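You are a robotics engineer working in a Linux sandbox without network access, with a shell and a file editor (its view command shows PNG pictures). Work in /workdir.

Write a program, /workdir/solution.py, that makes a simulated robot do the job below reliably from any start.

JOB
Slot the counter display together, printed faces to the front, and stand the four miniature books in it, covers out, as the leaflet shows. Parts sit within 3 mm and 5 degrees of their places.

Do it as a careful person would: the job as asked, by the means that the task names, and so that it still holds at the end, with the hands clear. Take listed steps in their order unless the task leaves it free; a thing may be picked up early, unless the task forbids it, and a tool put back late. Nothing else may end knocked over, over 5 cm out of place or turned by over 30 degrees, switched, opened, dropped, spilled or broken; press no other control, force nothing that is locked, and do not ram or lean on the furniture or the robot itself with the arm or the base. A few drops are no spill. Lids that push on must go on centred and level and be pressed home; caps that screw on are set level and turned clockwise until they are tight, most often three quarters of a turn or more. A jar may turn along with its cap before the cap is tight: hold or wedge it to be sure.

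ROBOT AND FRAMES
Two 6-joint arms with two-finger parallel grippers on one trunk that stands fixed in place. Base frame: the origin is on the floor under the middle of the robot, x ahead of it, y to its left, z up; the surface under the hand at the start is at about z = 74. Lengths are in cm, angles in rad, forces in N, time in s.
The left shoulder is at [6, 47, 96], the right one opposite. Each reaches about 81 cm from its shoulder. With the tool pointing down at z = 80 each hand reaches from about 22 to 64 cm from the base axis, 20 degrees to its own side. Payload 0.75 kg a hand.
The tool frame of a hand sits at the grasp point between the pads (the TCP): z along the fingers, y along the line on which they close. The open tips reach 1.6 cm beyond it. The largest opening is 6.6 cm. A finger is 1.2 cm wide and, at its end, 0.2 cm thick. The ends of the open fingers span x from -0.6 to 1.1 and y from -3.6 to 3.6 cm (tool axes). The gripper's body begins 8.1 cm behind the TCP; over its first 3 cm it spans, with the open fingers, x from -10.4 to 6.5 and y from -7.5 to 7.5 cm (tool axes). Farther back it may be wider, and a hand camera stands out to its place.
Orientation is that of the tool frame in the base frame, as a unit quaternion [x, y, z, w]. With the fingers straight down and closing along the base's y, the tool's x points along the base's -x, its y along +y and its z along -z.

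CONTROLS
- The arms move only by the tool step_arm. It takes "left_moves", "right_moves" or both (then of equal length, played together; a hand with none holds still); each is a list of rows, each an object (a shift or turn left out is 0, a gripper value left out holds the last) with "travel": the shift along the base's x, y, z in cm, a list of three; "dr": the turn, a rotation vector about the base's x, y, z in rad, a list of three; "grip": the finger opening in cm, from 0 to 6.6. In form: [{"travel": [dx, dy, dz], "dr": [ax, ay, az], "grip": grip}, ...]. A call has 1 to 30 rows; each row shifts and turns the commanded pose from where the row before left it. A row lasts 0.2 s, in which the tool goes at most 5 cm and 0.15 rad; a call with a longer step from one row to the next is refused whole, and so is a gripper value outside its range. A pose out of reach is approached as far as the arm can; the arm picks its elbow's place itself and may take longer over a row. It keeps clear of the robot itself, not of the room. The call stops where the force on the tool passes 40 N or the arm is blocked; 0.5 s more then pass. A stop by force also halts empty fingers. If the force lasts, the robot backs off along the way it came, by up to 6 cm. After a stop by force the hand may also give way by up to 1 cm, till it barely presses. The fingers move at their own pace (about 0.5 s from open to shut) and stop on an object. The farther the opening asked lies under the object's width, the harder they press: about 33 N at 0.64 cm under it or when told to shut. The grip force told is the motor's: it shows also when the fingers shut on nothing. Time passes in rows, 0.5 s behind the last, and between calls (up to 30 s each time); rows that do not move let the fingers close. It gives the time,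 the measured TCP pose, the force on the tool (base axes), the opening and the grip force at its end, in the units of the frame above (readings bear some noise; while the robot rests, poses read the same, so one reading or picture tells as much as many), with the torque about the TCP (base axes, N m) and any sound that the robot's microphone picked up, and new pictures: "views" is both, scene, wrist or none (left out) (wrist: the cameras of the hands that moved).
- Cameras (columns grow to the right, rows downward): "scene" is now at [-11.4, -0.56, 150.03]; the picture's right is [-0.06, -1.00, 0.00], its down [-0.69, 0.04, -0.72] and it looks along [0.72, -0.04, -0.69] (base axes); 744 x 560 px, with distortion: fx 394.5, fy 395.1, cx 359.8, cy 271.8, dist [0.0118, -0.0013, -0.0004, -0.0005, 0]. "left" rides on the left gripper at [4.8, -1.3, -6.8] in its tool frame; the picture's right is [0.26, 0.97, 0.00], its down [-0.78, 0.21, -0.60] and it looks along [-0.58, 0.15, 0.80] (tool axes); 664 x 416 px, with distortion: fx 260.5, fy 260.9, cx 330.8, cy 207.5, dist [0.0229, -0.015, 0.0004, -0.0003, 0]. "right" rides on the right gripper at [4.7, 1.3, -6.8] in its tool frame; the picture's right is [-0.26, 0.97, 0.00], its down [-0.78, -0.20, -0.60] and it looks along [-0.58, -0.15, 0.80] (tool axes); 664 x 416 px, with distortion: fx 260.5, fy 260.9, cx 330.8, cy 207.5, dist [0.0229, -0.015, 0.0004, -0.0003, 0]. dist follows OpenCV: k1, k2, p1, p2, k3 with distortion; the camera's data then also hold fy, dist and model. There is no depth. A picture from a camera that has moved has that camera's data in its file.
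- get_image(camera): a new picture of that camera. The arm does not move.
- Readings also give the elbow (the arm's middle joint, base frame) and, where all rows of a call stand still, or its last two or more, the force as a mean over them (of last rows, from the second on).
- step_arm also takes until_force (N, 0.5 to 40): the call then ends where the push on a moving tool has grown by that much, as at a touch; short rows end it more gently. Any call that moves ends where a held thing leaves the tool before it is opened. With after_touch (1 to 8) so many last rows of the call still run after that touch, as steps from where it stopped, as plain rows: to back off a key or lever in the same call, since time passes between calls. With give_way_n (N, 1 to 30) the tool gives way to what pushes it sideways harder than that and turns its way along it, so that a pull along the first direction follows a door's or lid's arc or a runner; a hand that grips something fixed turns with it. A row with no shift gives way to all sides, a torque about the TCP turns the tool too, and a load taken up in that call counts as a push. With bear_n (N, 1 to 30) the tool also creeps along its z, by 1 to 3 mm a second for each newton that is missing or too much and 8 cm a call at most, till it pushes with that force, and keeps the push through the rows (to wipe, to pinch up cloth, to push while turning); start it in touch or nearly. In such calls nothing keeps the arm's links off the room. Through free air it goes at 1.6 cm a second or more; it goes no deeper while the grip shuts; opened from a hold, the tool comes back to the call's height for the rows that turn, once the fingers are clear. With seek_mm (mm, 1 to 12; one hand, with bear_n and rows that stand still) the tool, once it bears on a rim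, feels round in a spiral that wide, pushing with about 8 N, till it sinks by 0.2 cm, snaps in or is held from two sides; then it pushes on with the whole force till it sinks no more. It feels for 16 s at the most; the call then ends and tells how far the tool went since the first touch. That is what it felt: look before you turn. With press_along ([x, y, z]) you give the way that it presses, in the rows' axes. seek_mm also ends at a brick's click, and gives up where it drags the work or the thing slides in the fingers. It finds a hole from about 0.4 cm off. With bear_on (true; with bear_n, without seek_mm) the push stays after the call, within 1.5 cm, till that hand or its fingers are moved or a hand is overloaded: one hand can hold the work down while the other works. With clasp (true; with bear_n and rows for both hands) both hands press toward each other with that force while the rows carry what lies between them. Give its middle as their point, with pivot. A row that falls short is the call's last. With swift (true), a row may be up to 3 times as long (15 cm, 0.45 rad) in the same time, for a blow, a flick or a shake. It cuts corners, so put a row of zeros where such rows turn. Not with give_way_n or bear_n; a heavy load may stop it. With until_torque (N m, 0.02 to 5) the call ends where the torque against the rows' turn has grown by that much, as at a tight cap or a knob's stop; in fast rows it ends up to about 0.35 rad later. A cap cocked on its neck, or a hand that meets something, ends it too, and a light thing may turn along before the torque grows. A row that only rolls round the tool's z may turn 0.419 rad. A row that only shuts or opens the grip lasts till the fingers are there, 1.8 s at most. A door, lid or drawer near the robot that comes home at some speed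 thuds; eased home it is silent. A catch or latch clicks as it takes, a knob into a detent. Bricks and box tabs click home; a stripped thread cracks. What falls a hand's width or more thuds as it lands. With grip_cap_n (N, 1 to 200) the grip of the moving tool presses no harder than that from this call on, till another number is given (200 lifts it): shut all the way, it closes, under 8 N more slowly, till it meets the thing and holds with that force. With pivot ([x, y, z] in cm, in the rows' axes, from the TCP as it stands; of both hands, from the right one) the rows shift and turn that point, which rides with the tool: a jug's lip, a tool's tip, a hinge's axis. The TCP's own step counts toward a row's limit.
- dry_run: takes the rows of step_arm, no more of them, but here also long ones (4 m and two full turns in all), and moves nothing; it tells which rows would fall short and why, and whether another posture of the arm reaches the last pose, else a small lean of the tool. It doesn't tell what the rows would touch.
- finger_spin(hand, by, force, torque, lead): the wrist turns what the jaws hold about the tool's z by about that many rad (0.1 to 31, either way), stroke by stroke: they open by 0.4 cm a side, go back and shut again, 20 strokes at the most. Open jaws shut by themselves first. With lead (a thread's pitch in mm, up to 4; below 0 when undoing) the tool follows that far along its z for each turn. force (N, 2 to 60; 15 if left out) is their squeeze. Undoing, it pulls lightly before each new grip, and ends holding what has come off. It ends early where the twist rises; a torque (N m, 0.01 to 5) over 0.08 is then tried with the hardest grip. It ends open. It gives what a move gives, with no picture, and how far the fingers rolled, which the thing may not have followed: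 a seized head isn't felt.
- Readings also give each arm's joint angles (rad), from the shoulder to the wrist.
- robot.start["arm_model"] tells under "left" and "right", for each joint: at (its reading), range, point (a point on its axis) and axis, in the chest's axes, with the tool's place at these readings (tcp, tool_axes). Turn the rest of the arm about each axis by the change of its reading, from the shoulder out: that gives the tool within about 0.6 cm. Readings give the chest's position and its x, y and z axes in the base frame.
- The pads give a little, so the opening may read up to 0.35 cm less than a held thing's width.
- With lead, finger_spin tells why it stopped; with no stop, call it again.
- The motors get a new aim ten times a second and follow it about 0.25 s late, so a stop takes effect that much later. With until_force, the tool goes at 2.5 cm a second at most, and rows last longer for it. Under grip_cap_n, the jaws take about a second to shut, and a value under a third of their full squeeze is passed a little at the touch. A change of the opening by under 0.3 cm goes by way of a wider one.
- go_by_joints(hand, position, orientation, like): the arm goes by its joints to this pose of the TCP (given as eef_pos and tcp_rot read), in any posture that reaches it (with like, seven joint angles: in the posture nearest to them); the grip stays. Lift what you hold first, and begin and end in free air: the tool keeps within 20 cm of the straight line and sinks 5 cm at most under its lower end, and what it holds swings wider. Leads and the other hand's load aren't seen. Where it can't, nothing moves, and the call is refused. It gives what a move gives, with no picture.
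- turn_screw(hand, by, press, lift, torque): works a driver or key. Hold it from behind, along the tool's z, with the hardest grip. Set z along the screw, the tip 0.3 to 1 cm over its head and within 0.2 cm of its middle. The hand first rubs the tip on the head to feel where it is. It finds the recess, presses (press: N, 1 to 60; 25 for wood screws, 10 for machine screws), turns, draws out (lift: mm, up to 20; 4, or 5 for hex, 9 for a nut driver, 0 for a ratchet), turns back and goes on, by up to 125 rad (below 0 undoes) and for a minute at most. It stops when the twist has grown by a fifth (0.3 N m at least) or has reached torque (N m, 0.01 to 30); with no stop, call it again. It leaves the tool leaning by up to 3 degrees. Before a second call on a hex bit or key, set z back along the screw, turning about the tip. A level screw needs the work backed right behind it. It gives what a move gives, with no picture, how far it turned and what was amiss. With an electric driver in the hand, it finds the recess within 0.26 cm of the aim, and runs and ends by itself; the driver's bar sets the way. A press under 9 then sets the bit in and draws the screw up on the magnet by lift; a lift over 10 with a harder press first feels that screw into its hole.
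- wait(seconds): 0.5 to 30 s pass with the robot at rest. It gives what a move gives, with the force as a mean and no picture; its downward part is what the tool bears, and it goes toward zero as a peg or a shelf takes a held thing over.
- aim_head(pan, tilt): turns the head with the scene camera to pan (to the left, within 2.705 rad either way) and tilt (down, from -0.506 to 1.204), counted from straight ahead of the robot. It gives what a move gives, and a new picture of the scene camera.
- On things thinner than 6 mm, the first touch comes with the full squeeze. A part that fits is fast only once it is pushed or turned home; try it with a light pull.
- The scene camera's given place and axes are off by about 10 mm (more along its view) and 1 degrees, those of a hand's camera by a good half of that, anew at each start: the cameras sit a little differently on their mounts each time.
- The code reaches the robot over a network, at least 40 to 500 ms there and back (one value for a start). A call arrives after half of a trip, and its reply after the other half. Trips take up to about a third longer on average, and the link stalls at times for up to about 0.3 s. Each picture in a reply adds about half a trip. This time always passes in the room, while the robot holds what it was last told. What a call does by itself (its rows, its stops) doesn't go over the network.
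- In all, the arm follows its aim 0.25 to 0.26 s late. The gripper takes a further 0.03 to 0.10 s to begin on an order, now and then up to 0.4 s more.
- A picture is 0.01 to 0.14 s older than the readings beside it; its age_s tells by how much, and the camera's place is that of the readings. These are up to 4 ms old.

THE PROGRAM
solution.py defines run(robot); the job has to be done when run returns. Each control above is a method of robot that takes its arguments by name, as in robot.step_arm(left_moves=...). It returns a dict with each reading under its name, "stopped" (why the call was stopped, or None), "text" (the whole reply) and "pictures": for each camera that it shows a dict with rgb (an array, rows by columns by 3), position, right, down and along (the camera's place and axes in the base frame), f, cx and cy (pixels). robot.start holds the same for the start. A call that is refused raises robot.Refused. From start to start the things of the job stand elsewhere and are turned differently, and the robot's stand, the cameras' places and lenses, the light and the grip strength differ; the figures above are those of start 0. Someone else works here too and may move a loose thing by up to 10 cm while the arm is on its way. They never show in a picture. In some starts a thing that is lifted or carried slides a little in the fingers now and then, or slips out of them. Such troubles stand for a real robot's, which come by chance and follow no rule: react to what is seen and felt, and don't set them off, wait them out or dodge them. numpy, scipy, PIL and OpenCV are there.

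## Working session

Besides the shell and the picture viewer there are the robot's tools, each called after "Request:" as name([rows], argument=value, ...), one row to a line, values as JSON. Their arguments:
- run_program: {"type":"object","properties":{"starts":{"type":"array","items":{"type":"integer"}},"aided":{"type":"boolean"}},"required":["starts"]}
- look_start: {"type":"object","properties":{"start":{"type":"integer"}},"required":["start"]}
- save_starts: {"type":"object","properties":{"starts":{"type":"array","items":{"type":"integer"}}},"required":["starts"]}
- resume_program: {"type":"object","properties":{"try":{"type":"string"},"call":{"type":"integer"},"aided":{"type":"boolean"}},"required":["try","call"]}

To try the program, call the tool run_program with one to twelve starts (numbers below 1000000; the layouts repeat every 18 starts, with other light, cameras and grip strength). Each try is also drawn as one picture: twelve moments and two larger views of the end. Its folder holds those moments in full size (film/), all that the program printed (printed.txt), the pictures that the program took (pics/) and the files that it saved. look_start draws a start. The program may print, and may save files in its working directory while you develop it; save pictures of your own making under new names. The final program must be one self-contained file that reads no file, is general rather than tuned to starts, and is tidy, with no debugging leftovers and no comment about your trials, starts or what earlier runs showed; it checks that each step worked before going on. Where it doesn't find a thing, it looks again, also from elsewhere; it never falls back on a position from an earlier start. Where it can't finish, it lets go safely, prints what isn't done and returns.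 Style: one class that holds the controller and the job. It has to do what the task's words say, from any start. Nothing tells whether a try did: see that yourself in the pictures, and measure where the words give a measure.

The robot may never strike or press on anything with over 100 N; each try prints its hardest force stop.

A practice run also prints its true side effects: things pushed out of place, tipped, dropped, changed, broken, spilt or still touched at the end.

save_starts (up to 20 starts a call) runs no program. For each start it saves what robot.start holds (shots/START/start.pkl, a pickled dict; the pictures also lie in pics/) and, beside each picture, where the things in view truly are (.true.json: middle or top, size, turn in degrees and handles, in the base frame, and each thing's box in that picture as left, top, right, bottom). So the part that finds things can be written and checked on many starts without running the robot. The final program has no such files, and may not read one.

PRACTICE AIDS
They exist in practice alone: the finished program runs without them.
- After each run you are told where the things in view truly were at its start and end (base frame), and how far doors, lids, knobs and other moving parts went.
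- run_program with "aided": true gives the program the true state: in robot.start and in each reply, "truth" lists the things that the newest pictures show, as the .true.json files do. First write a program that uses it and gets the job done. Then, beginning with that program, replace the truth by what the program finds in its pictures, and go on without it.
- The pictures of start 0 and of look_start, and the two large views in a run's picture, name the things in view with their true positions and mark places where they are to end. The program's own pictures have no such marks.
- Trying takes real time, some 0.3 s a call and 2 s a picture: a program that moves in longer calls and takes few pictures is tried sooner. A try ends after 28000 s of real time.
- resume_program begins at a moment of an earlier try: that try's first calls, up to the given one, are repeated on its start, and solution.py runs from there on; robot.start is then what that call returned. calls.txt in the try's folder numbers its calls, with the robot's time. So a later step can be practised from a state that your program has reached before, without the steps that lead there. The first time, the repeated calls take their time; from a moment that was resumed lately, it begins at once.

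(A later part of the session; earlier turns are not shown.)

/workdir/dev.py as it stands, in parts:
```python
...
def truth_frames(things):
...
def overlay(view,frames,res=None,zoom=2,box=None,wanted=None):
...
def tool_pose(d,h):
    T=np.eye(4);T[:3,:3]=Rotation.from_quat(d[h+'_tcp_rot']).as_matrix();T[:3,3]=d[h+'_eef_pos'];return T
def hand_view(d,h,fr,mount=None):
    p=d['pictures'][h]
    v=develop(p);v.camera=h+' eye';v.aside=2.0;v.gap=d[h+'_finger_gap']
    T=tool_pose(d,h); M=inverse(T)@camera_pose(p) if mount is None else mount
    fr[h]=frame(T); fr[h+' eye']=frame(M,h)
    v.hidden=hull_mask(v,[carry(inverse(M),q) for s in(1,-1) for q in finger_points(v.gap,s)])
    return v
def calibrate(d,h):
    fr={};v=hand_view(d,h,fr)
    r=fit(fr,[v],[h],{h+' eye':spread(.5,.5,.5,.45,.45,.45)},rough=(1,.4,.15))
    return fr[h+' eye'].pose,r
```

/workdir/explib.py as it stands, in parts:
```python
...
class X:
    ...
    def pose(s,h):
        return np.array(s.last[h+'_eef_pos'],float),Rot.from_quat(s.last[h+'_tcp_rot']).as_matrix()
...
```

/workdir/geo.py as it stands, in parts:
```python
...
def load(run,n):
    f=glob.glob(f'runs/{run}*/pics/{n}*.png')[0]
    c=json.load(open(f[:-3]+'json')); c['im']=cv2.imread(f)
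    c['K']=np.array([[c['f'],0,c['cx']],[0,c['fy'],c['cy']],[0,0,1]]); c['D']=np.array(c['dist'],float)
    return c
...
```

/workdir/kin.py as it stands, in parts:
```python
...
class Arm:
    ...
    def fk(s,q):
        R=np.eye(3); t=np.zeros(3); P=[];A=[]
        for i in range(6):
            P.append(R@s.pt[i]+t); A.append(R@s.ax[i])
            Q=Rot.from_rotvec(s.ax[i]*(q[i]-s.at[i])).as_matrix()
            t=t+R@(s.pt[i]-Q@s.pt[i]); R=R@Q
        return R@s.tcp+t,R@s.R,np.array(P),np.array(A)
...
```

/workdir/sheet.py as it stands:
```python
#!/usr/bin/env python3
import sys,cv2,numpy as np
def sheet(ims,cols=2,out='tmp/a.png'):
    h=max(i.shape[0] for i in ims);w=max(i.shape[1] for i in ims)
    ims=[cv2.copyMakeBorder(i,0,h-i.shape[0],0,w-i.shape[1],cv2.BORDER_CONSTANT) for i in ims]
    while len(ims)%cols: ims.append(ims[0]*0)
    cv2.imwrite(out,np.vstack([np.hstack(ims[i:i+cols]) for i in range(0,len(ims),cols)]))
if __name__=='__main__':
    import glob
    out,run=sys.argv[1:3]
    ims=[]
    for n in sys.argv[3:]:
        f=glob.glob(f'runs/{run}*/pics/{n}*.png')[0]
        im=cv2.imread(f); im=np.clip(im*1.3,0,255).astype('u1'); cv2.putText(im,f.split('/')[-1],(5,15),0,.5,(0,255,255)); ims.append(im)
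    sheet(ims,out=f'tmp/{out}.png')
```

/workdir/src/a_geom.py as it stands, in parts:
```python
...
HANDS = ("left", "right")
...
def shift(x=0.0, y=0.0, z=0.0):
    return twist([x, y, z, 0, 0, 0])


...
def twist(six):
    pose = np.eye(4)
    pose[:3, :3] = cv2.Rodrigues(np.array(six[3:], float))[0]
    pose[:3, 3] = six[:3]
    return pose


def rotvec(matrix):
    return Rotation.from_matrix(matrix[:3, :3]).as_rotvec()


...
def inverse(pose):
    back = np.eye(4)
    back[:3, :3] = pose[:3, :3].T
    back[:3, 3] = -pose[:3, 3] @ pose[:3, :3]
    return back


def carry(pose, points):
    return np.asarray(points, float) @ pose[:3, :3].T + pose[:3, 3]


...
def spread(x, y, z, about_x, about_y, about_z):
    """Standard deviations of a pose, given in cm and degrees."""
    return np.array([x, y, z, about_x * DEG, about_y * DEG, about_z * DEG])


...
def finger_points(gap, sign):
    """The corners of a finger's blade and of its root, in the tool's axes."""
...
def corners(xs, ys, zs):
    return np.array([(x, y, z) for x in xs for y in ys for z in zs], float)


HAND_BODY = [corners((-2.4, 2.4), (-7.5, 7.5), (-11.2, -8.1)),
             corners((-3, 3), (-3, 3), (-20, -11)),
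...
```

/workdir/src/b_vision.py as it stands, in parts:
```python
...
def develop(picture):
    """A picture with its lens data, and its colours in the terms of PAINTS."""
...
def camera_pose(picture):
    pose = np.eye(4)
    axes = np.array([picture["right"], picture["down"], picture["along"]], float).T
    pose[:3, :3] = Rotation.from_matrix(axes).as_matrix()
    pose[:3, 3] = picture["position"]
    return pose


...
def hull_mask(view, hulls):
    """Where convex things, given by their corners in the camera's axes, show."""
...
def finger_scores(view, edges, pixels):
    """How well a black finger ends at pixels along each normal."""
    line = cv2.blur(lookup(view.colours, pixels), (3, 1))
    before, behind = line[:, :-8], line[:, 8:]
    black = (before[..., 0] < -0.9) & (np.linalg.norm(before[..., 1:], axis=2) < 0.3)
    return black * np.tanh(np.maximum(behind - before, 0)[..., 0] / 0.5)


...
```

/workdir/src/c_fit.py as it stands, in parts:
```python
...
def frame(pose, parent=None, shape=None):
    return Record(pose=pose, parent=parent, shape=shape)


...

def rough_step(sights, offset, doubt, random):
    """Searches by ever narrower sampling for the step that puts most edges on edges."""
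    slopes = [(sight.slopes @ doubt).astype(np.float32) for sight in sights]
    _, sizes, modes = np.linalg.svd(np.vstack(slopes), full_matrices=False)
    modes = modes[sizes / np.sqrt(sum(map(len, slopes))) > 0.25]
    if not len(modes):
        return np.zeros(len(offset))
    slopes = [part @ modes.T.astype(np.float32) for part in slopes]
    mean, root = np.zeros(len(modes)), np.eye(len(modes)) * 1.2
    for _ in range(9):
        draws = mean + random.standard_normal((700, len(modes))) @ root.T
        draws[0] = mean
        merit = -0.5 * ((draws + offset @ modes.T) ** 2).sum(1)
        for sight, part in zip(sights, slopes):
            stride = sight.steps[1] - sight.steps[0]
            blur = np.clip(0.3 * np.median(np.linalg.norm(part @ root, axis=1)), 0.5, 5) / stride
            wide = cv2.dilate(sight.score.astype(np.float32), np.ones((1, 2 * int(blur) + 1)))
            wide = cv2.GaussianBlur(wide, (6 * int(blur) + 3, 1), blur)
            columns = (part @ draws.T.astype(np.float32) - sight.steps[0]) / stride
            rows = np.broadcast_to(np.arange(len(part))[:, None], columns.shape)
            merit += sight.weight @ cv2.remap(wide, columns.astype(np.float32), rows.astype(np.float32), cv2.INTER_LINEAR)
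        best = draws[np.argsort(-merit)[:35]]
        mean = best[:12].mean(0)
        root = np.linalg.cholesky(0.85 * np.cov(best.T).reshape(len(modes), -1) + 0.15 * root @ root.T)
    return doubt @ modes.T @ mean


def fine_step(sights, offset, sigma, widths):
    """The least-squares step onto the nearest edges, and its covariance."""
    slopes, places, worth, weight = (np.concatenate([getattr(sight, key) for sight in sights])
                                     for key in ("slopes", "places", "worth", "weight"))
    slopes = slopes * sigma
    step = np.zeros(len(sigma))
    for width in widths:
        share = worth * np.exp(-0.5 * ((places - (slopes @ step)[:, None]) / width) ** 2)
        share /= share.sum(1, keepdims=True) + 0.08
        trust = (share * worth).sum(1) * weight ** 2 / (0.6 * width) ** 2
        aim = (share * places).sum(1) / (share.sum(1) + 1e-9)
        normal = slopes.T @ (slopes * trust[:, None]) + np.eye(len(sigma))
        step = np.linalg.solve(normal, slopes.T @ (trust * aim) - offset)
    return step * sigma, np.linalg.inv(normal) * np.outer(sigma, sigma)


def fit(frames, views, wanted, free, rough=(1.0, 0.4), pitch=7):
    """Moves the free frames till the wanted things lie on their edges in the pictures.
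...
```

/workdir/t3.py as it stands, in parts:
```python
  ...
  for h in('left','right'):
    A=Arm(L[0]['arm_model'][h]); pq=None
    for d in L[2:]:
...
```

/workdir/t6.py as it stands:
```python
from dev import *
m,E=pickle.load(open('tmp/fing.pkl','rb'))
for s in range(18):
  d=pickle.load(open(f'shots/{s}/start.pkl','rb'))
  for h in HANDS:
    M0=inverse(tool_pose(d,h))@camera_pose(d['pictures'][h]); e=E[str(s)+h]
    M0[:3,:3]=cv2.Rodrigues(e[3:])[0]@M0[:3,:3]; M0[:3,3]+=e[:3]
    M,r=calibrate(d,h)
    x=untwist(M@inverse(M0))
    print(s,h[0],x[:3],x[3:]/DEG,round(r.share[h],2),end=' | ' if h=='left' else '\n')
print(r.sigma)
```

View /workdir/tmp/a.png

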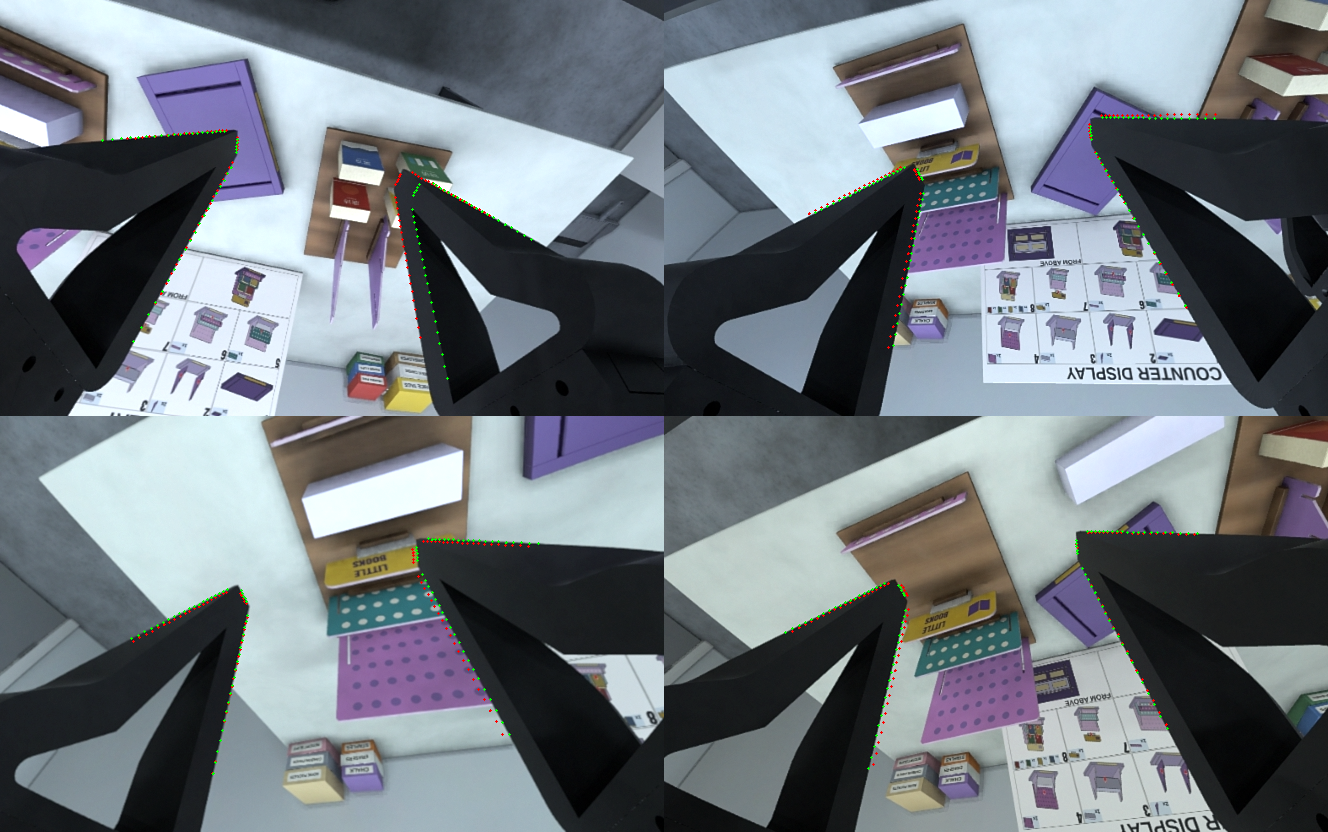

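```bash
cd /workdir && python3 - <<'EOF'
s=open('src/c_fit.py').read()
a=s.index('def rough_step('); b=s.index('def fine_step(')
s=s[:a]+'''def rough_step(sights, offset, doubt, random):
    """Searches by ever narrower sampling for the step that puts most edges on edges."""
    slopes = [(sight.slopes @ doubt).astype(np.float32) for sight in sights]
    _, sizes, modes = np.linalg.svd(np.vstack(slopes), full_matrices=False)
    modes = modes[sizes / np.sqrt(sum(map(len, slopes))) > 0.25]
    if not len(modes):
        return np.zeros(len(offset))
    slopes = [part @ modes.T for part in slopes]

    def merit(draws, root):
        total = -0.5 * ((draws + offset @ modes.T) ** 2).sum(1)
        for sight, part in zip(sights, slopes):
            stride = sight.steps[1] - sight.steps[0]
            blur = np.clip(0.3 * np.median(np.linalg.norm(part @ root, axis=1)), 0.6, 5) / stride
            wide = cv2.dilate(sight.score.astype(np.float32), np.ones((1, 2 * int(blur) + 1)))
            wide = cv2.GaussianBlur(wide, (6 * int(blur) + 3, 1), blur)
            columns = ((part @ draws.T.astype(np.float32) - sight.steps[0]) / stride).astype(np.float32)
            rows = np.repeat(np.arange(len(part), dtype=np.float32)[:, None], len(draws), 1)
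            total += sight.weight.astype(np.float32) @ cv2.remap(wide, columns, rows, cv2.INTER_LINEAR)
        return total

    ends = []
    for width in (1.4, 1.0, 0.7, 0.3):
        mean, root = np.zeros(len(modes)), np.eye(len(modes)) * width
        for _ in range(10):
            draws = mean + random.standard_normal((400, len(modes))) @ root.T
            draws[0] = mean
            best = draws[np.argsort(-merit(draws, root))[:25]]
            mean = best[:10].mean(0)
            root = np.linalg.cholesky(0.8 * np.cov(best.T).reshape(len(modes), -1) + 0.2 * root @ root.T)
        ends.append(mean)
    return doubt @ modes.T @ ends[np.argmax(merit(np.array(ends), 0 * root))]


'''+s[b:]
open('src/c_fit.py','w').write(s)
s=open('src/b_vision.py').read()
s=s.replace("return black * np.tanh(np.maximum(behind - before, 0)[..., 0] / 0.5)","return black * np.tanh(np.maximum(behind[..., 0] - np.maximum(before[..., 0], -1.7), 0) / 0.6)")
open('src/b_vision.py','w').write(s)
EOF
python3 t6.py | awk '{print}' | sed 's/  */ /g' | sed -n '9,18p'
cat > t8.py <<'EOF'
from dev import *
out=[]
for s in (1,2,3):
  L=pickle.load(open(f'runs/007_start{s}/log.pkl','rb'))
  th=json.load(open(f'shots/{s}/pics/000_scene.true.json'))['things']
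  for h in HANDS:
    M,r=calibrate(L[0],h)
    for d in L:
        if h not in d['pictures']: continue
        fr=truth_frames(th)
        for k in('left side','right side','back','header'): fr.pop(k)
        v=hand_view(d,h,fr,M); T=fr[h].pose.copy()
        W=[n for n in fr if fr[n].shape]
        r=fit(fr,[v],W,{h:spread(.6,.6,.6,3,3,3)})
        n=sum(r.count.values()); sh=sum(r.count[k]*r.share[k] for k in W)/max(n,1)
        e=np.r_[fr[h].pose[:3,3]-T[:3,3],rotvec(fr[h].pose@inverse(T))/DEG]
        q=np.array(d[h+'_joint angles'])[[0,1,3,4,5,6]]
        out.append((s,h,q,T,fr[h].pose,n,sh,r.sigma[h]))
        if n>150 and sh>.55: print(s,h[0],T[:3,3].round(),q.round(1),e[:3],e[3:].round(1),n,round(sh,2))
pickle.dump(out,open('tmp/kerr.pkl','wb'))
EOF
python3 t8.py | sed 's/  */ /g'
```

```text
8 l [ 0. -0. -0.01] [-0. 0.06 -0.01] 0.99 | 8 r [ 0. -0. -0.01] [-0.07 -0.1 -0.05] 1.0
9 l [-0. -0. -0.01] [ 0.03 -0.01 0.02] 0.99 | 9 r [ 0.11 -0.08 -0.11] [-0.36 -0.2 -0.51] 0.95
10 l [ 0. -0. -0.] [-0.06 0.09 -0.03] 0.96 | 10 r [ 0. 0. -0.] [0.04 0.1 0.04] 0.99
11 l [ 0. -0. -0.] [-0.02 0.07 -0.08] 0.98 | 11 r [ 0.01 -0. -0.01] [-0.16 0.01 -0.14] 1.0
12 l [ 0. 0. -0.01] [0.01 0.02 0.03] 0.98 | 12 r [ 0.01 0. -0.01] [-0.04 0.21 -0.02] 1.0
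13 l [ 0.01 0.01 -0.01] [0.21 0.04 0.18] 1.0 | 13 r [ 0. 0. -0.] [ 0.06 -0.11 0.03] 0.98
14 l [ 0. -0. -0.02] [-0. -0.06 0.02] 0.99 | 14 r [ 0.01 -0. -0.03] [-0.11 0. -0.14] 1.0
15 l [-0. -0.02 -0.01] [-0.42 -0.06 -0.23] 0.98 | 15 r [-0.1 -0.12 0.08] [-0.07 -0.17 -0.45] 0.99
16 l [-0. 0. -0.02] [0.25 0.03 0.15] 1.0 | 16 r [-0.09 0.05 0.14] [ 0.15 -0.1 0.07] 0.98
17 l [ 0.01 0. -0.02] [ 0.02 0.09 -0.01] 0.95 | 17 r [ 0. -0. -0.] [-0.03 -0.02 -0.03] 0.99
1 l [ 34. 10. 101.] [0.9 0.4 1.2 0. 1.6 0.9] [-0.12 -0.05 0.03] [ 0. 0.6 -2.2] 561 0.75
1 l [ 36. 18. 101.] [ 0.8 0.2 1.5 -0. 1.5 -1.3] [-0.02 0.07 0.04] [-0.1 0.6 -2.2] 455 0.79
1 l [ 30. 25. 103.] [ 0.6 -0.2 1.9 0.3 1.2 -2.6] [ 0.36 0.25 -0.1 ] [-0.5 -0.6 -2.5] 159 0.67
1 l [37. 22. 99.] [ 0.6 0.1 1.7 0.1 1.2 -0.8] [-0.05 0.1 0.24] [-0.1 0.2 -2. ] 615 0.71
1 l [37. 33. 98.] [ 0.3 -0.3 2.2 0.3 0.7 -2.1] [0.03 0.11 0.21] [ 0.5 -0.4 -1.6] 534 0.73
1 l [ 53. 26. 100.] [ 0.4 0.7 0.7 -0. 1.8 -0.4] [-0. 0.07 0.2 ] [-0.7 0.6 -2.3] 252 0.77
1 l [ 52. 33. 103.] [ 0.3 0.5 0.9 -0. 1.8 0.2] [-0.13 -0.04 0.21] [-0.9 0.5 -2.2] 317 0.64
1 l [50. 27. 98.] [ 0.3 0.3 1.4 0.2 1.3 -0.2] [-0. 0.07 0.24] [-0.5 -0.1 -2.1] 509 0.74
1 l [50. 28. 96.] [ 0.4 0.4 1.3 -0. 1.4 0.2] [0.13 0.03 0.26] [-0.6 1.6 -1.8] 340 0.68
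1 l [ 53. 19. 104.] [0.5 0.6 0.7 0. 1.6 0.4] [-0.13 0.1 0.17] [-0.3 0.3 -2.6] 645 0.6
1 l [44. 22. 95.] [0.5 0.3 1.6 0.1 1.1 0. ] [-0.07 0.09 0.15] [-0.2 0. -2. ] 547 0.77
1 l [ 51. 22. 103.] [ 0.6 0.4 1.2 -0.2 1.3 -0.3] [-0.19 0.11 0.05] [ 0.4 0.6 -2. ] 225 0.68
1 r [ 37. -18. 100.] [0.7 0.2 1.5 0. 1.5 0.7] [0.01 0.29 0.08] [-1.3 -2.1 0.7] 661 0.77
1 r [ 43. -34. 98.] [ 0.3 0.1 1.7 -0. 1.3 0.5] [-0.03 0.03 0.18] [-1.9 -1.6 0.9] 485 0.73
1 r [ 38. -32. 102.] [ 0.3 -0.3 2.1 0.4 0.9 -1.7] [-0.15 -0.06 -0.05] [-1.8 -1. 0.9] 681 0.65
1 r [ 30. -34. 104.] [ 0.5 -0.3 2. -0. 1.4 -0.5] [ 0.05 -0.01 0.33] [-1.5 -1.4 0.5] 557 0.61
1 r [ 36. -35. 103.] [ 0.2 -0.4 2.2 0.4 0.9 0.1] [-0.3 -0.06 0.04] [-2. -1.1 0.4] 509 0.74
1 r [ 53. -23. 96.] [ 0.5 0.3 1.6 -0.2 0.7 0. ] [-0.25 0.4 0.21] [-1.3 -1.7 1.3] 504 0.66
1 r [ 40. -28. 100.] [ 0.5 0.2 1.6 -0.1 1.5 -1.8] [-0. 0.07 0.14] [-1.7 -1.7 0.8] 715 0.7
1 r [ 54. -35. 96.] [ 0.2 0.5 1.1 -0. 1.6 -1.1] [-0.09 0.02 0.14] [-1.9 -1.2 0.6] 738 0.56
1 r [ 31. -19. 97.] [ 1. -0. 2. -0.4 1. -0.6] [-0. 0.46 0.42] [-0.6 -1.7 1.6] 761 0.6
1 r [ 37. -22. 101.] [ 0.6 0.1 1.7 0.1 1.3 -0.9] [0.02 0.05 0.04] [-1.3 -1.6 0.7] 820 0.68
1 r [ 49. -33. 102.] [ 0.1 0.1 1.7 0.5 1. -0.5] [-0.23 0.02 -0.28] [-1.8 -0.9 0.8] 594 0.6
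1 r [ 40. -37. 99.] [ 0.5 -0.1 2. -0.4 1.1 0.3] [0.02 0.24 0.41] [-1.5 -1.6 1.3] 333 0.72
1 r [ 46. -22. 98.] [ 0.6 0.5 1.2 -0. 1.5 0.8] [-0.01 0.23 0.09] [-1.6 -2. 0.5] 559 0.69
2 l [ 26. 13. 107.] [1. 0.1 1.3 0. 1.7 1. ] [0.16 0.69 0.17] [2.2 1.7 1.5] 499 0.75
2 l [ 30. 33. 102.] [ 0.4 -0.4 2.1 0.1 1.2 0.9] [-0.1 0.37 0.05] [0.2 2.9 1.2] 414 0.82
2 l [ 48. 38. 102.] [ 0.3 0.1 1.7 -0.1 1.1 1.8] [-0.07 0.31 -0.05] [-0.5 2.3 1.6] 178 0.83
2 l [ 31. 19. 104.] [ 0.8 0. 1.6 -0. 1.4 1.6] [0.03 0.64 0.13] [1.7 2.1 1.4] 396 0.82
2 l [ 54. 31. 105.] [0.3 0.2 1.4 0. 1. 1.3] [-0.16 0.17 -0.15] [-0.3 2.5 0.9] 171 0.73
2 l [29. 29. 98.] [ 0.8 -0.3 2.2 -0.3 1.1 0.3] [0.06 0.79 0.08] [1.3 1.8 2.3] 381 0.78
2 l [42. 30. 99.] [ 0.5 0.1 1.7 -0.1 1.3 0.1] [-0.06 0.47 0.12] [0.4 2.4 1.9] 290 0.77
2 l [ 30. 39. 104.] [ 0.4 -0.4 2.1 -0.1 1.4 0.3] [-0.17 0.34 0.08] [0. 2.4 1.6] 305 0.8
2 l [ 29. 15. 104.] [ 0.9 -0.2 1.9 0.2 1. 0.9] [ 0.06 0.69 -0.21] [1.3 2.7 1. ] 685 0.72
2 l [ 45. 27. 100.] [ 0.5 0.1 1.8 -0.2 1. 1.4] [-0.04 0.62 -0.17] [0.2 2.2 1.8] 280 0.74
2 l [ 43. 28. 105.] [ 0.5 0.2 1.3 -0. 1.6 1.9] [-0.14 0.39 0.23] [0.7 2.2 1.3] 243 0.61
2 l [ 47. 28. 105.] [ 0.5 0.2 1.3 -0.1 1.5 0.3] [-0.07 0.43 0.04] [0.3 2.5 1.6] 395 0.79
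2 r [ 32. -15. 104.] [0.9 0.2 1.4 0. 1.6 0.9] [ 0.14 -0.29 0.15] [-1. 0.8 -2.3] 523 0.73
2 r [ 52. -15. 103.] [ 0.7 0.4 1.2 -0.2 1.1 0.7] [-0.12 -0.23 -0.08] [ 0.3 1.1 -2.1] 395 0.58
2 r [ 28. -38. 99.] [ 0.4 -0.6 2.4 -0.1 1. 1.8] [-0.07 -0.3 -0.18] [ 0.5 0.9 -2.2] 153 0.82
2 r [ 28. -35. 98.] [ 0.5 -0.4 2.2 -0. 1.2 -0. ] [-0.04 -0.21 0.04] [-0.4 1.1 -2.3] 414 0.65
2 r [ 36. -39. 103.] [ 0.1 -0.3 2. 0.3 1.2 -0.1] [-0.11 0.01 -0.02] [ 0.4 1.8 -1.9] 632 0.73
2 r [ 46. -32. 100.] [ 0.3 0.1 1.7 0.1 1.1 -0.2] [-0.04 -0.07 0.06] [ 0.2 1.8 -2.1] 445 0.64
2 r [ 41. -16. 103.] [ 0.8 0.2 1.5 -0.3 1.2 -0. ] [ 0.14 -0.45 -0.05] [ 0.2 1.2 -2.4] 374 0.7
2 r [ 32. -36. 99.] [ 0.4 -0.2 2. -0. 1.4 -1.3] [ 0.09 -0.25 0.09] [-0.6 1. -2.3] 741 0.7
2 r [ 50. -26. 100.] [0.3 0.3 1.5 0.3 1.1 0.4] [-0.2 0.03 0.04] [-0.2 1.6 -1.9] 401 0.62
2 r [ 51. -21. 100.] [ 0.6 0.3 1.5 -0.3 0.9 -0.3] [-0.13 -0.16 -0.24] [ 0.3 0.8 -2.3] 196 0.76
2 r [ 33. -34. 105.] [ 0.3 -0.3 2. 0.1 1.3 -1.9] [ 0.03 -0.23 -0.03] [-0. 1.7 -2. ] 524 0.71
2 r [ 33. -37. 97.] [ 0.4 -0.2 2.1 0. 1.2 -1. ] [ 0.02 -0.16 0.08] [-0.4 1.2 -2.2] 743 0.68
3 l [35. 2. 96.] [1. 0.7 0.9 0. 1.6 1. ] [0.02 0.08 0.3 ] [ 0.9 -0.4 1.8] 555 0.7
3 l [ 32. 23. 102.] [ 1. -0.2 2. -0.6 1.1 0.5] [ 0.12 -0. 0.41] [-0.2 -0.5 1.7] 408 0.74
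3 l [ 36. 26. 101.] [ 0.6 -0.1 1.9 0.1 1.1 -1.4] [0.13 0.24 0.27] [0.4 0.8 1.4] 636 0.61
3 l [ 34. 29. 102.] [ 0.4 -0.2 2. 0.4 1.2 0.1] [-0.04 0.16 0.17] [0.7 1.2 1.2] 695 0.68
3 l [ 54. 30. 102.] [ 0.3 0.7 0.7 -0. 1.9 -1.7] [0.2 0.07 0.25] [1. 0.6 1.9] 616 0.61
3 l [ 48. 29. 101.] [ 0.3 0.1 1.7 0.4 1. -1.7] [0.12 0.15 0.15] [0.2 1.5 1.1] 595 0.6
3 l [29. 19. 97.] [ 0.8 -0. 2. 0.2 1.1 -0.7] [0.08 0.21 0.25] [0.7 0.6 1.4] 663 0.67
3 l [ 35. 30. 103.] [ 0.6 -0.2 1.9 -0.1 1.3 -1. ] [0.15 0.22 0.28] [0.4 0.4 1.7] 567 0.63
3 l [ 52. 19. 101.] [ 0.4 0.4 1.2 0.5 1.2 -1.2] [-0.05 0.06 0.04] [0.5 1.3 1.2] 425 0.57
3 l [ 39. 16. 103.] [ 0.8 0.3 1.3 -0. 1.5 0.4] [0.07 0.15 0.27] [0.7 0.2 1.7] 490 0.8
3 r [ 37. -27. 106.] [ 0.6 0. 1.5 -0. 1.6 0.6] [-0.06 0.36 0.29] [ 2.4 -0. -0.2] 647 0.64
3 r [ 37. -27. 97.] [ 0.5 -0.2 2.2 0.3 0.7 -1.2] [-0.03 -0.16 0.47] [ 2. -0.7 -1.4] 533 0.63
3 r [ 32. -28. 97.] [ 0.6 -0.1 1.9 0. 1.3 -1. ] [-0.24 0.4 0.21] [ 2.4 -0.1 -0.9] 702 0.68
3 r [ 35. -21. 98.] [ 0.6 -0. 1.9 0.3 1. -0.9] [-0.05 0.12 0.5 ] [ 2.3 -0.4 -1.3] 596 0.64
3 r [ 31. -20. 100.] [0.8 0. 1.7 0. 1.4 0.4] [-0.41 0.48 0.27] [ 2.3 0.1 -0.5] 629 0.62
3 r [ 44. -37. 102.] [ 0.3 -0.1 1.9 -0.2 1. -0.3] [-0.19 0.23 0.26] [ 2.1 -0.7 -0.2] 520 0.7
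3 r [ 39. -34. 99.] [ 0.2 -0.2 2.1 0.4 1. -1.2] [ 0.02 -0.1 0.45] [ 1.6 -1.2 -1.3] 569 0.59
3 r [ 43. -38. 102.] [ 0.2 -0.1 1.8 0.2 1.1 -0.3] [-0.16 0.04 0.34] [ 1.9 -1.6 -0.7] 594 0.69
3 r [ 44. -20. 99.] [ 0.7 0.1 1.7 -0.3 0.9 1.5] [0.1 0.33 0.51] [ 2.4 0.9 -0.6] 377 0.66
3 r [ 36. -35. 104.] [ 0.4 -0.2 1.8 -0. 1.4 0.3] [-0.04 0.24 0.3 ] [ 2.5 -0.5 -0.1] 606 0.7
3 r [ 31. -28. 103.] [ 0.7 -0.3 2. -0.1 1.2 0.4] [-0.34 0.45 0.26] [ 2.3 -0.3 -0.4] 773 0.72
3 r [ 43. -27. 102.] [ 0.4 0.1 1.6 0.2 1.2 -0.3] [-0.25 0.18 0.33] [ 2.2 -1.2 -0.8] 751 0.65
3 r [ 42. -33. 97.] [ 0.4 -0.1 2. 0. 0.8 0.3] [-0.27 0.07 0.33] [ 2.1 -1.4 -0.7] 512 0.63
```

```bash
cd /workdir && cat > t9.py <<'EOF'
from dev import *
from kin import Arm
out=pickle.load(open('tmp/kerr.pkl','rb'))
G=sorted({(o[0],o[1]) for o in out})
AR={g:Arm(pickle.load(open(f'shots/{g[0]}/start.pkl','rb'))['arm_model'][g[1]]) for g in G}
def feats(g,q):
    a,B,P,X=AR[g].fk(q); J=np.vstack([np.cross(X,a-P).T,X.T])
    gv=np.array([0,0,-1.]); 
    tq=np.array([X[j]@np.cross((a-12*B[:,2]+2*(-B[:,0]))-P[j],gv)+ (1.0*X[j]@np.cross(P[2]-P[j],gv) if j<2 else 0)+(0.5*X[j]@np.cross(P[4]-P[j],gv) if j<4 else 0) for j in range(6)])
    return J,tq,B
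Wt=np.r_[[1/.1]*3,[1/(.3*DEG)]*3]
for mode in('const','joint','joint+sag','joint+sag+sign','joint+sag+tool','joint+sag+base'):
    X=[];Y=[]
    for s,h,q,T,U,n,sh,sig in out:
        if n<300 or sh<.58: continue
        g=(s,h);J,tq,B=feats(g,q);k=G.index(g)
        A=np.zeros((6,12*6+12))
        A[:,12*k:12*k+6]=np.eye(6) if mode=='const' else J
        if 'sag' in mode: A[:,72:78]=J*tq
        if 'sign' in mode: A[:,78:84]=J*np.tanh(tq/1)
        if 'tool' in mode: A[:3,12*k+6:12*k+9]=B; A[3:,12*k+9:12*k+12]=B
        if 'base' in mode: A[:3,12*k+6:12*k+9]=np.eye(3)
        X.append(A*Wt[:,None]);Y.append(np.r_[U[:3,3]-T[:3,3],rotvec(U@inverse(T))]*Wt)
    X=np.vstack(X);Y=np.concatenate(Y);w=np.linalg.solve(X.T@X+1e-3*np.eye(84),X.T@Y)
    r=(Y-X@w).reshape(-1,6)/Wt
    print(mode,r[:,:3].std(0),r[:,3:].std(0)/DEG, w[72:]*1e3)
    if mode in('joint+sag',): print(w[:72].reshape(6,12)[:,:6]/DEG)
EOF
python3 t9.py
```

```text
const [0.11 0.15 0.12] [0.42 0.51 0.32] [0. 0. 0. 0. 0. 0. 0. 0. 0. 0. 0. 0.]
joint [0.11 0.12 0.09] [0.14 0.25 0.11] [0. 0. 0. 0. 0. 0. 0. 0. 0. 0. 0. 0.]
joint+sag [0.1  0.12 0.09] [0.16 0.26 0.11] [ 0.   -0.   -0.27  0.68  0.91  1.83  0.    0.    0.    0.    0.    0.  ]
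[[-0.33  0.08  0.31  0.74  0.58 -2.49]
 [ 1.13 -0.35  0.94 -2.21 -0.64  0.72]
 [-0.99  0.8  -0.46  0.58  2.76  0.5 ]
 [-0.27  0.53 -0.06  0.05  1.38  2.04]
 [ 0.03  0.32 -0.21 -0.57  1.14  1.84]
 [-0.45 -1.1   1.6   1.88 -1.51 -0.27]]
joint+sag+sign [0.1  0.11 0.09] [0.17 0.26 0.12] [ 0.   -0.   -0.27  1.37  1.14 10.13  0.    0.68  5.1  -1.75 -1.14 -9.85]
joint+sag+tool [0.09 0.09 0.08] [0.14 0.24 0.11] [ 0.   -0.02 -0.16  0.05  0.55  1.09  0.    0.    0.    0.    0.    0.  ]
joint+sag+base [0.08 0.06 0.06] [0.15 0.24 0.11] [ 0.   -0.01 -0.01  0.48  0.44 -0.07  0.    0.    0.    0.    0.    0.  ]
```

```bash
cd /workdir && cat > src/d_arm.py <<'EOF'


# ---------------------------------------------------------------- arms

MOTORS = [0, 1, 3, 4, 5, 6]


def forward(arm, angles):
    """The tool's poses, and the poses of the six links, for rows of joint angles."""
    angles = np.atleast_2d(angles)
    pose, links = np.eye(4), []
    for axis, point, angle in zip(arm.axes, arm.points, angles.T):
        step = np.tile(np.eye(4), (len(angle), 1, 1))
        step[:, :3, :3] = Rotation.from_rotvec(np.outer(angle, axis)).as_matrix()
        step[:, :3, 3] = point - step[:, :3, :3] @ point
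        pose = pose @ step
        links.append(pose)
    return pose @ arm.tool, links


def make_arm(model, chest):
    """The arm's geometry with all joints at zero."""
    axes = np.array(model["axis"], float)[MOTORS]
    tool = shift(*np.add(model["tcp"], chest))
    tool[:3, :3] = Rotation.from_matrix(np.transpose(model["tool_axes"])).as_matrix()
    arm = Record(axes=axes / np.linalg.norm(axes, axis=1, keepdims=True), tool=tool,
                 points=np.array(model["point"], float)[MOTORS] + chest)
    tools, links = forward(arm, -np.array(model["at"])[MOTORS])
    return Record(tool=tools[0], limits=np.array(model["range"])[MOTORS],
                  axes=np.array([link[0, :3, :3] @ axis for link, axis in zip(links, arm.axes)]),
                  points=np.array([carry(link[0], point) for link, point in zip(links, arm.points)]))


def backward(arm, poses):
    """Joint angles for poses of the tool, and how far (cm) they are from any limit."""
    poses = np.reshape(poses, (-1, 4, 4))
    shoulder, elbow, wrist = arm.points[[1, 2, 4]]
    ahead = np.append((wrist - shoulder)[:2], 0) / np.hypot(*(wrist - shoulder)[:2])
    left = np.cross([0, 0, 1], ahead)
    upper, fore = (complex(part @ ahead, part[2]) for part in (elbow - shoulder, wrist - elbow))
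    to = poses[:, :3] @ np.append(carry(inverse(arm.tool), wrist), 1) - shoulder
    far = np.linalg.norm(to, axis=1)
    bend = -np.arccos(np.clip((far ** 2 - abs(upper) ** 2 - abs(fore) ** 2) / (2 * abs(upper * fore)), -1, 1))
    rise = np.arcsin(to[:, 2] / far) - np.angle(abs(upper) + abs(fore) * np.exp(1j * bend))
    angles = np.zeros((len(poses), 6))
    angles[:, 0] = np.arctan2(to @ left, to @ ahead) * np.sign(arm.axes[0, 2])
    angles[:, 1] = (np.angle(upper) - rise) * np.sign(arm.axes[1] @ left)
    angles[:, 2] = (np.angle(fore / upper) - bend) * np.sign(arm.axes[2] @ left)
    basis = np.c_[np.cross(arm.axes[4], arm.axes[3]), arm.axes[4], arm.axes[3]]
    rest = basis.T @ forward(arm, angles)[1][2][:, :3, :3].transpose(0, 2, 1) @ poses[:, :3, :3] @ arm.tool[:3, :3].T @ basis
    angles[:, 3] = np.arctan2(rest[:, 1, 2], rest[:, 0, 2])
    angles[:, 4] = np.arccos(np.clip(rest[:, 2, 2], -1, 1))
    angles[:, 5] = np.arctan2(rest[:, 2, 1], -rest[:, 2, 0]) * np.sign(arm.axes[5] @ arm.axes[3])
    low = np.maximum(arm.limits[:, 0], [-9, -9, -9, -1.9, 0.2, -9])
    high = np.minimum(arm.limits[:, 1], [9, 9, 9, 1.9, 9, 9])
    room = 25 * np.minimum(angles - low, high - angles).min(1)
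    return angles, np.minimum(room, abs(upper) + abs(fore) - far)


def jacobian(arm, angles):
    """How the tool shifts and turns, in the base's axes, with each joint."""
    tools, links = forward(arm, angles)
    axes = np.array([link[0, :3, :3] @ axis for link, axis in zip(links, arm.axes)])
    points = np.array([carry(link[0], point) for link, point in zip(links, arm.points)])
    return np.vstack([np.cross(axes, tools[0, :3, 3] - points).T, axes.T])


def difference(pose, other):
    """The shift and turn, in the base's axes, that take the other pose to this one."""
    return np.concatenate([pose[:3, 3] - other[:3, 3], rotvec(pose[:3, :3] @ other[:3, :3].T)])


def displaced(poses, six):
    """Poses shifted, and turned about their own origins, in the base's axes."""
    poses = np.array(poses)
    poses[..., :3, :3] = twist(six)[:3, :3] @ poses[..., :3, :3]
    poses[..., :3, 3] += six[:3]
    return poses


def line(start, end, pace):
    """Poses along a straight line, its start left out, at most pace (cm) apart."""
    six = difference(end, start)
    count = int(max(np.linalg.norm(six[:3]), 25 * np.linalg.norm(six[3:])) / pace) + 1
    return np.array([displaced(start, six * (step + 1) / count) for step in range(count)])


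def limb_boxes(arm, angles):
    """Boxes, as pose and two corners, around the upper arm and the forearm."""
    links = forward(arm, angles)[1]
    boxes = []
    for link, start, end, thick in ((1, 1, 2, 5.0), (2, 2, 4, 3.5)):
        along = arm.points[end] - arm.points[start]
        length = np.linalg.norm(along)
        pose = shift(*arm.points[start])
        pose[:3, :3] = np.c_[along / length, arm.axes[1], np.cross(along / length, arm.axes[1])]
        boxes.append((links[link][0] @ pose, np.array([-3, -4, -thick]), np.array([length + 2, 4, thick])))
    return boxes


def box_corners(box):
    pose, low, high = box
    return carry(pose, corners(*zip(low, high)))


def box_distance(points, box):
    """How far points lie outside a box; below zero inside."""
    pose, low, high = box
    beyond = np.abs((points - carry(pose, (low + high) / 2)) @ pose[:3, :3]) - (high - low) / 2
    return np.linalg.norm(np.maximum(beyond, 0), axis=-1) + np.minimum(beyond.max(-1), 0)


def box_skin(low, high, pitch):
    """Points all over the faces of a box."""
    points = corners(*(np.linspace(a, b, int((b - a) / pitch) + 2) for a, b in zip(low, high)))
    return points[np.any(np.isclose(points, low) | np.isclose(points, high), axis=1)]
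EOF
python3 - <<'EOF'
s=open('/workdir/src/a_geom.py').read()
a=s.index('HAND_BODY')
s=s[:a]+'''HAND_BOXES = np.array([[(-2.4, -7.5, -11.2), (2.4, 7.5, -8.1)],
                       [(-3, -3, -22), (3, 3, -11)],
                       [(-10.4, -2.3, -13), (-3, 2.3, -8.1)],
                       [(2.4, -3.5, -11), (6.5, 3.5, -6.3)]])
'''
open('/workdir/src/a_geom.py','w').write(s)
EOF
cat >> dev.py <<'EOF'
def robot_hulls(d,arms,skip=None):
    H=[]
    for h in HANDS:
        q=np.array(d[h+'_joint angles'])[MOTORS]; T=tool_pose(d,h)
        H+=[carry(T,p) for s in(1,-1) for p in finger_points(d[h+'_finger_gap'],s)]
        if h!=skip:
            H+=[box_corners((T,*b)) for b in HAND_BOXES]+[box_corners(b) for b in limb_boxes(arms[h],q)]
    return H
def scene_view(d,fr,arms):
    p=d['pictures']['scene'];v=develop(p);v.camera='scene';v.aside=1.5
    fr['scene']=frame(camera_pose(p))
    v.hidden=cv2.dilate(hull_mask(v,[carry(inverse(fr['scene'].pose),q) for q in robot_hulls(d,arms)]),np.ones((7,7)))
    return v
def get_arms(d): return {h:make_arm(d['arm_model'][h],d['chest position']) for h in HANDS}
EOF
cat > t10.py <<'EOF'
from dev import *
L=pickle.load(open('runs/007_start1/log.pkl','rb'))
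arms=get_arms(L[0])
for h in HANDS:
    print(arms[h])
    Q=np.array([np.array(d[h+'_joint angles'])[MOTORS] for d in L]);T=forward(arms[h],Q)[0]
    print(np.abs([difference(t,tool_pose(d,h)) for t,d in zip(T,L)]).max(0)*[1,1,1,1e3,1e3,1e3],np.abs(backward(arms[h],T)[0]-Q).max(0)*1e3,backward(arms[h],T)[1].min())
ims=[]
for s in(0,5):
    d=pickle.load(open(f'shots/{s}/start.pkl','rb'));fr=truth_frames(json.load(open(f'shots/{s}/pics/000_scene.true.json'))['things'])
    v=scene_view(d,fr,get_arms(d));W=[n for n in fr if fr[n].shape]
    r=fit(fr,[v],W,{'scene':spread(1,1,1.5,1,1,1)})
    print({k:(r.count[k],round(r.share[k],2)) for k in W})
    ims.append(overlay(v,fr,box=(60,100,680,420),zoom=2))
sheet(ims,1)
EOF
python3 t10.py
```

```text
namespace(tool=array([[  1.  ,   0.  ,  -0.  ,  11.95],
       [ -0.  ,   1.  ,   0.  ,  47.01],
       [  0.  ,  -0.  ,   1.  , 175.99],
       [  0.  ,   0.  ,   0.  ,   1.  ]]), limits=array([[-3.05,  3.05],
       [-1.82,  1.22],
       [ 0.03,  3.11],
       [-3.05,  3.05],
       [-1.83,  2.2 ],
       [-3.05,  3.05]]), axes=array([[ 0.,  0., -1.],
       [ 0.,  1.,  0.],
       [ 0.,  1.,  0.],
       [-0., -0., -1.],
       [ 0.,  1., -0.],
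       [ 0., -0., -1.]]), points=array([[  6.01,  47.01,  91.2 ],
       [  6.01,  47.01,  96.  ],
       [ 11.96,  47.01, 126.  ],
       [ 11.97,  47.01, 146.  ],
       [ 11.96,  47.01, 156.  ],
       [ 11.96,  47.01, 166.48]]))
[0.08 0.07 0.12 2.77 3.55 3.43] [0.94 0.29 0.38 0.54 0.18 1.2 ] 1.7784986420753341
namespace(tool=array([[  1.  ,  -0.  ,  -0.  ,  11.95],
       [  0.  ,   1.  ,  -0.  , -46.99],
       [  0.  ,   0.  ,   1.  , 175.97],
       [  0.  ,   0.  ,   0.  ,   1.  ]]), limits=array([[-3.05,  3.05],
       [-1.82,  1.22],
       [ 0.03,  3.11],
       [-3.05,  3.05],
       [-1.83,  2.2 ],
       [-3.05,  3.05]]), axes=array([[ 0.,  0.,  1.],
       [-0.,  1.,  0.],
       [-0.,  1.,  0.],
       [-0., -0.,  1.],
       [-0.,  1.,  0.],
       [-0., -0.,  1.]]), points=array([[  6.01, -46.99,  91.19],
       [  6.01, -46.99,  96.  ],
       [ 11.96, -46.99, 126.  ],
       [ 11.97, -46.99, 146.  ],
       [ 11.97, -46.99, 155.99],
       [ 11.96, -46.99, 166.46]]))
[0.07 0.07 0.07 2.73 3.14 3.22] [0.38 0.34 0.44 0.23 0.2  0.44] 5.844402903969105
{'plinth': (99, 0.86), 'left side': (5, 0.16), 'right side': (2, 0.5), 'lip': (64, 0.84), 'middle': (4, 1.0), 'back': (0, 0.0), 'step': (44, 0.88), 'header': (29, 0.89), 'red': (21, 0.89), 'green': (24, 0.83), 'yellow': (22, 0.79), 'blue': (27, 0.8), 'side holder': (73, 0.74), 'cross holder': (109, 0.62)}
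{'plinth': (83, 0.73), 'left side': (46, 0.67), 'right side': (32, 0.6), 'lip': (31, 0.91), 'middle': (32, 1.0), 'back': (43, 0.64), 'step': (24, 0.88), 'header': (45, 0.81), 'red': (18, 0.88), 'green': (26, 0.92), 'yellow': (21, 0.87), 'blue': (23, 0.87), 'side holder': (81, 0.75), 'cross holder': (96, 0.87)}
```

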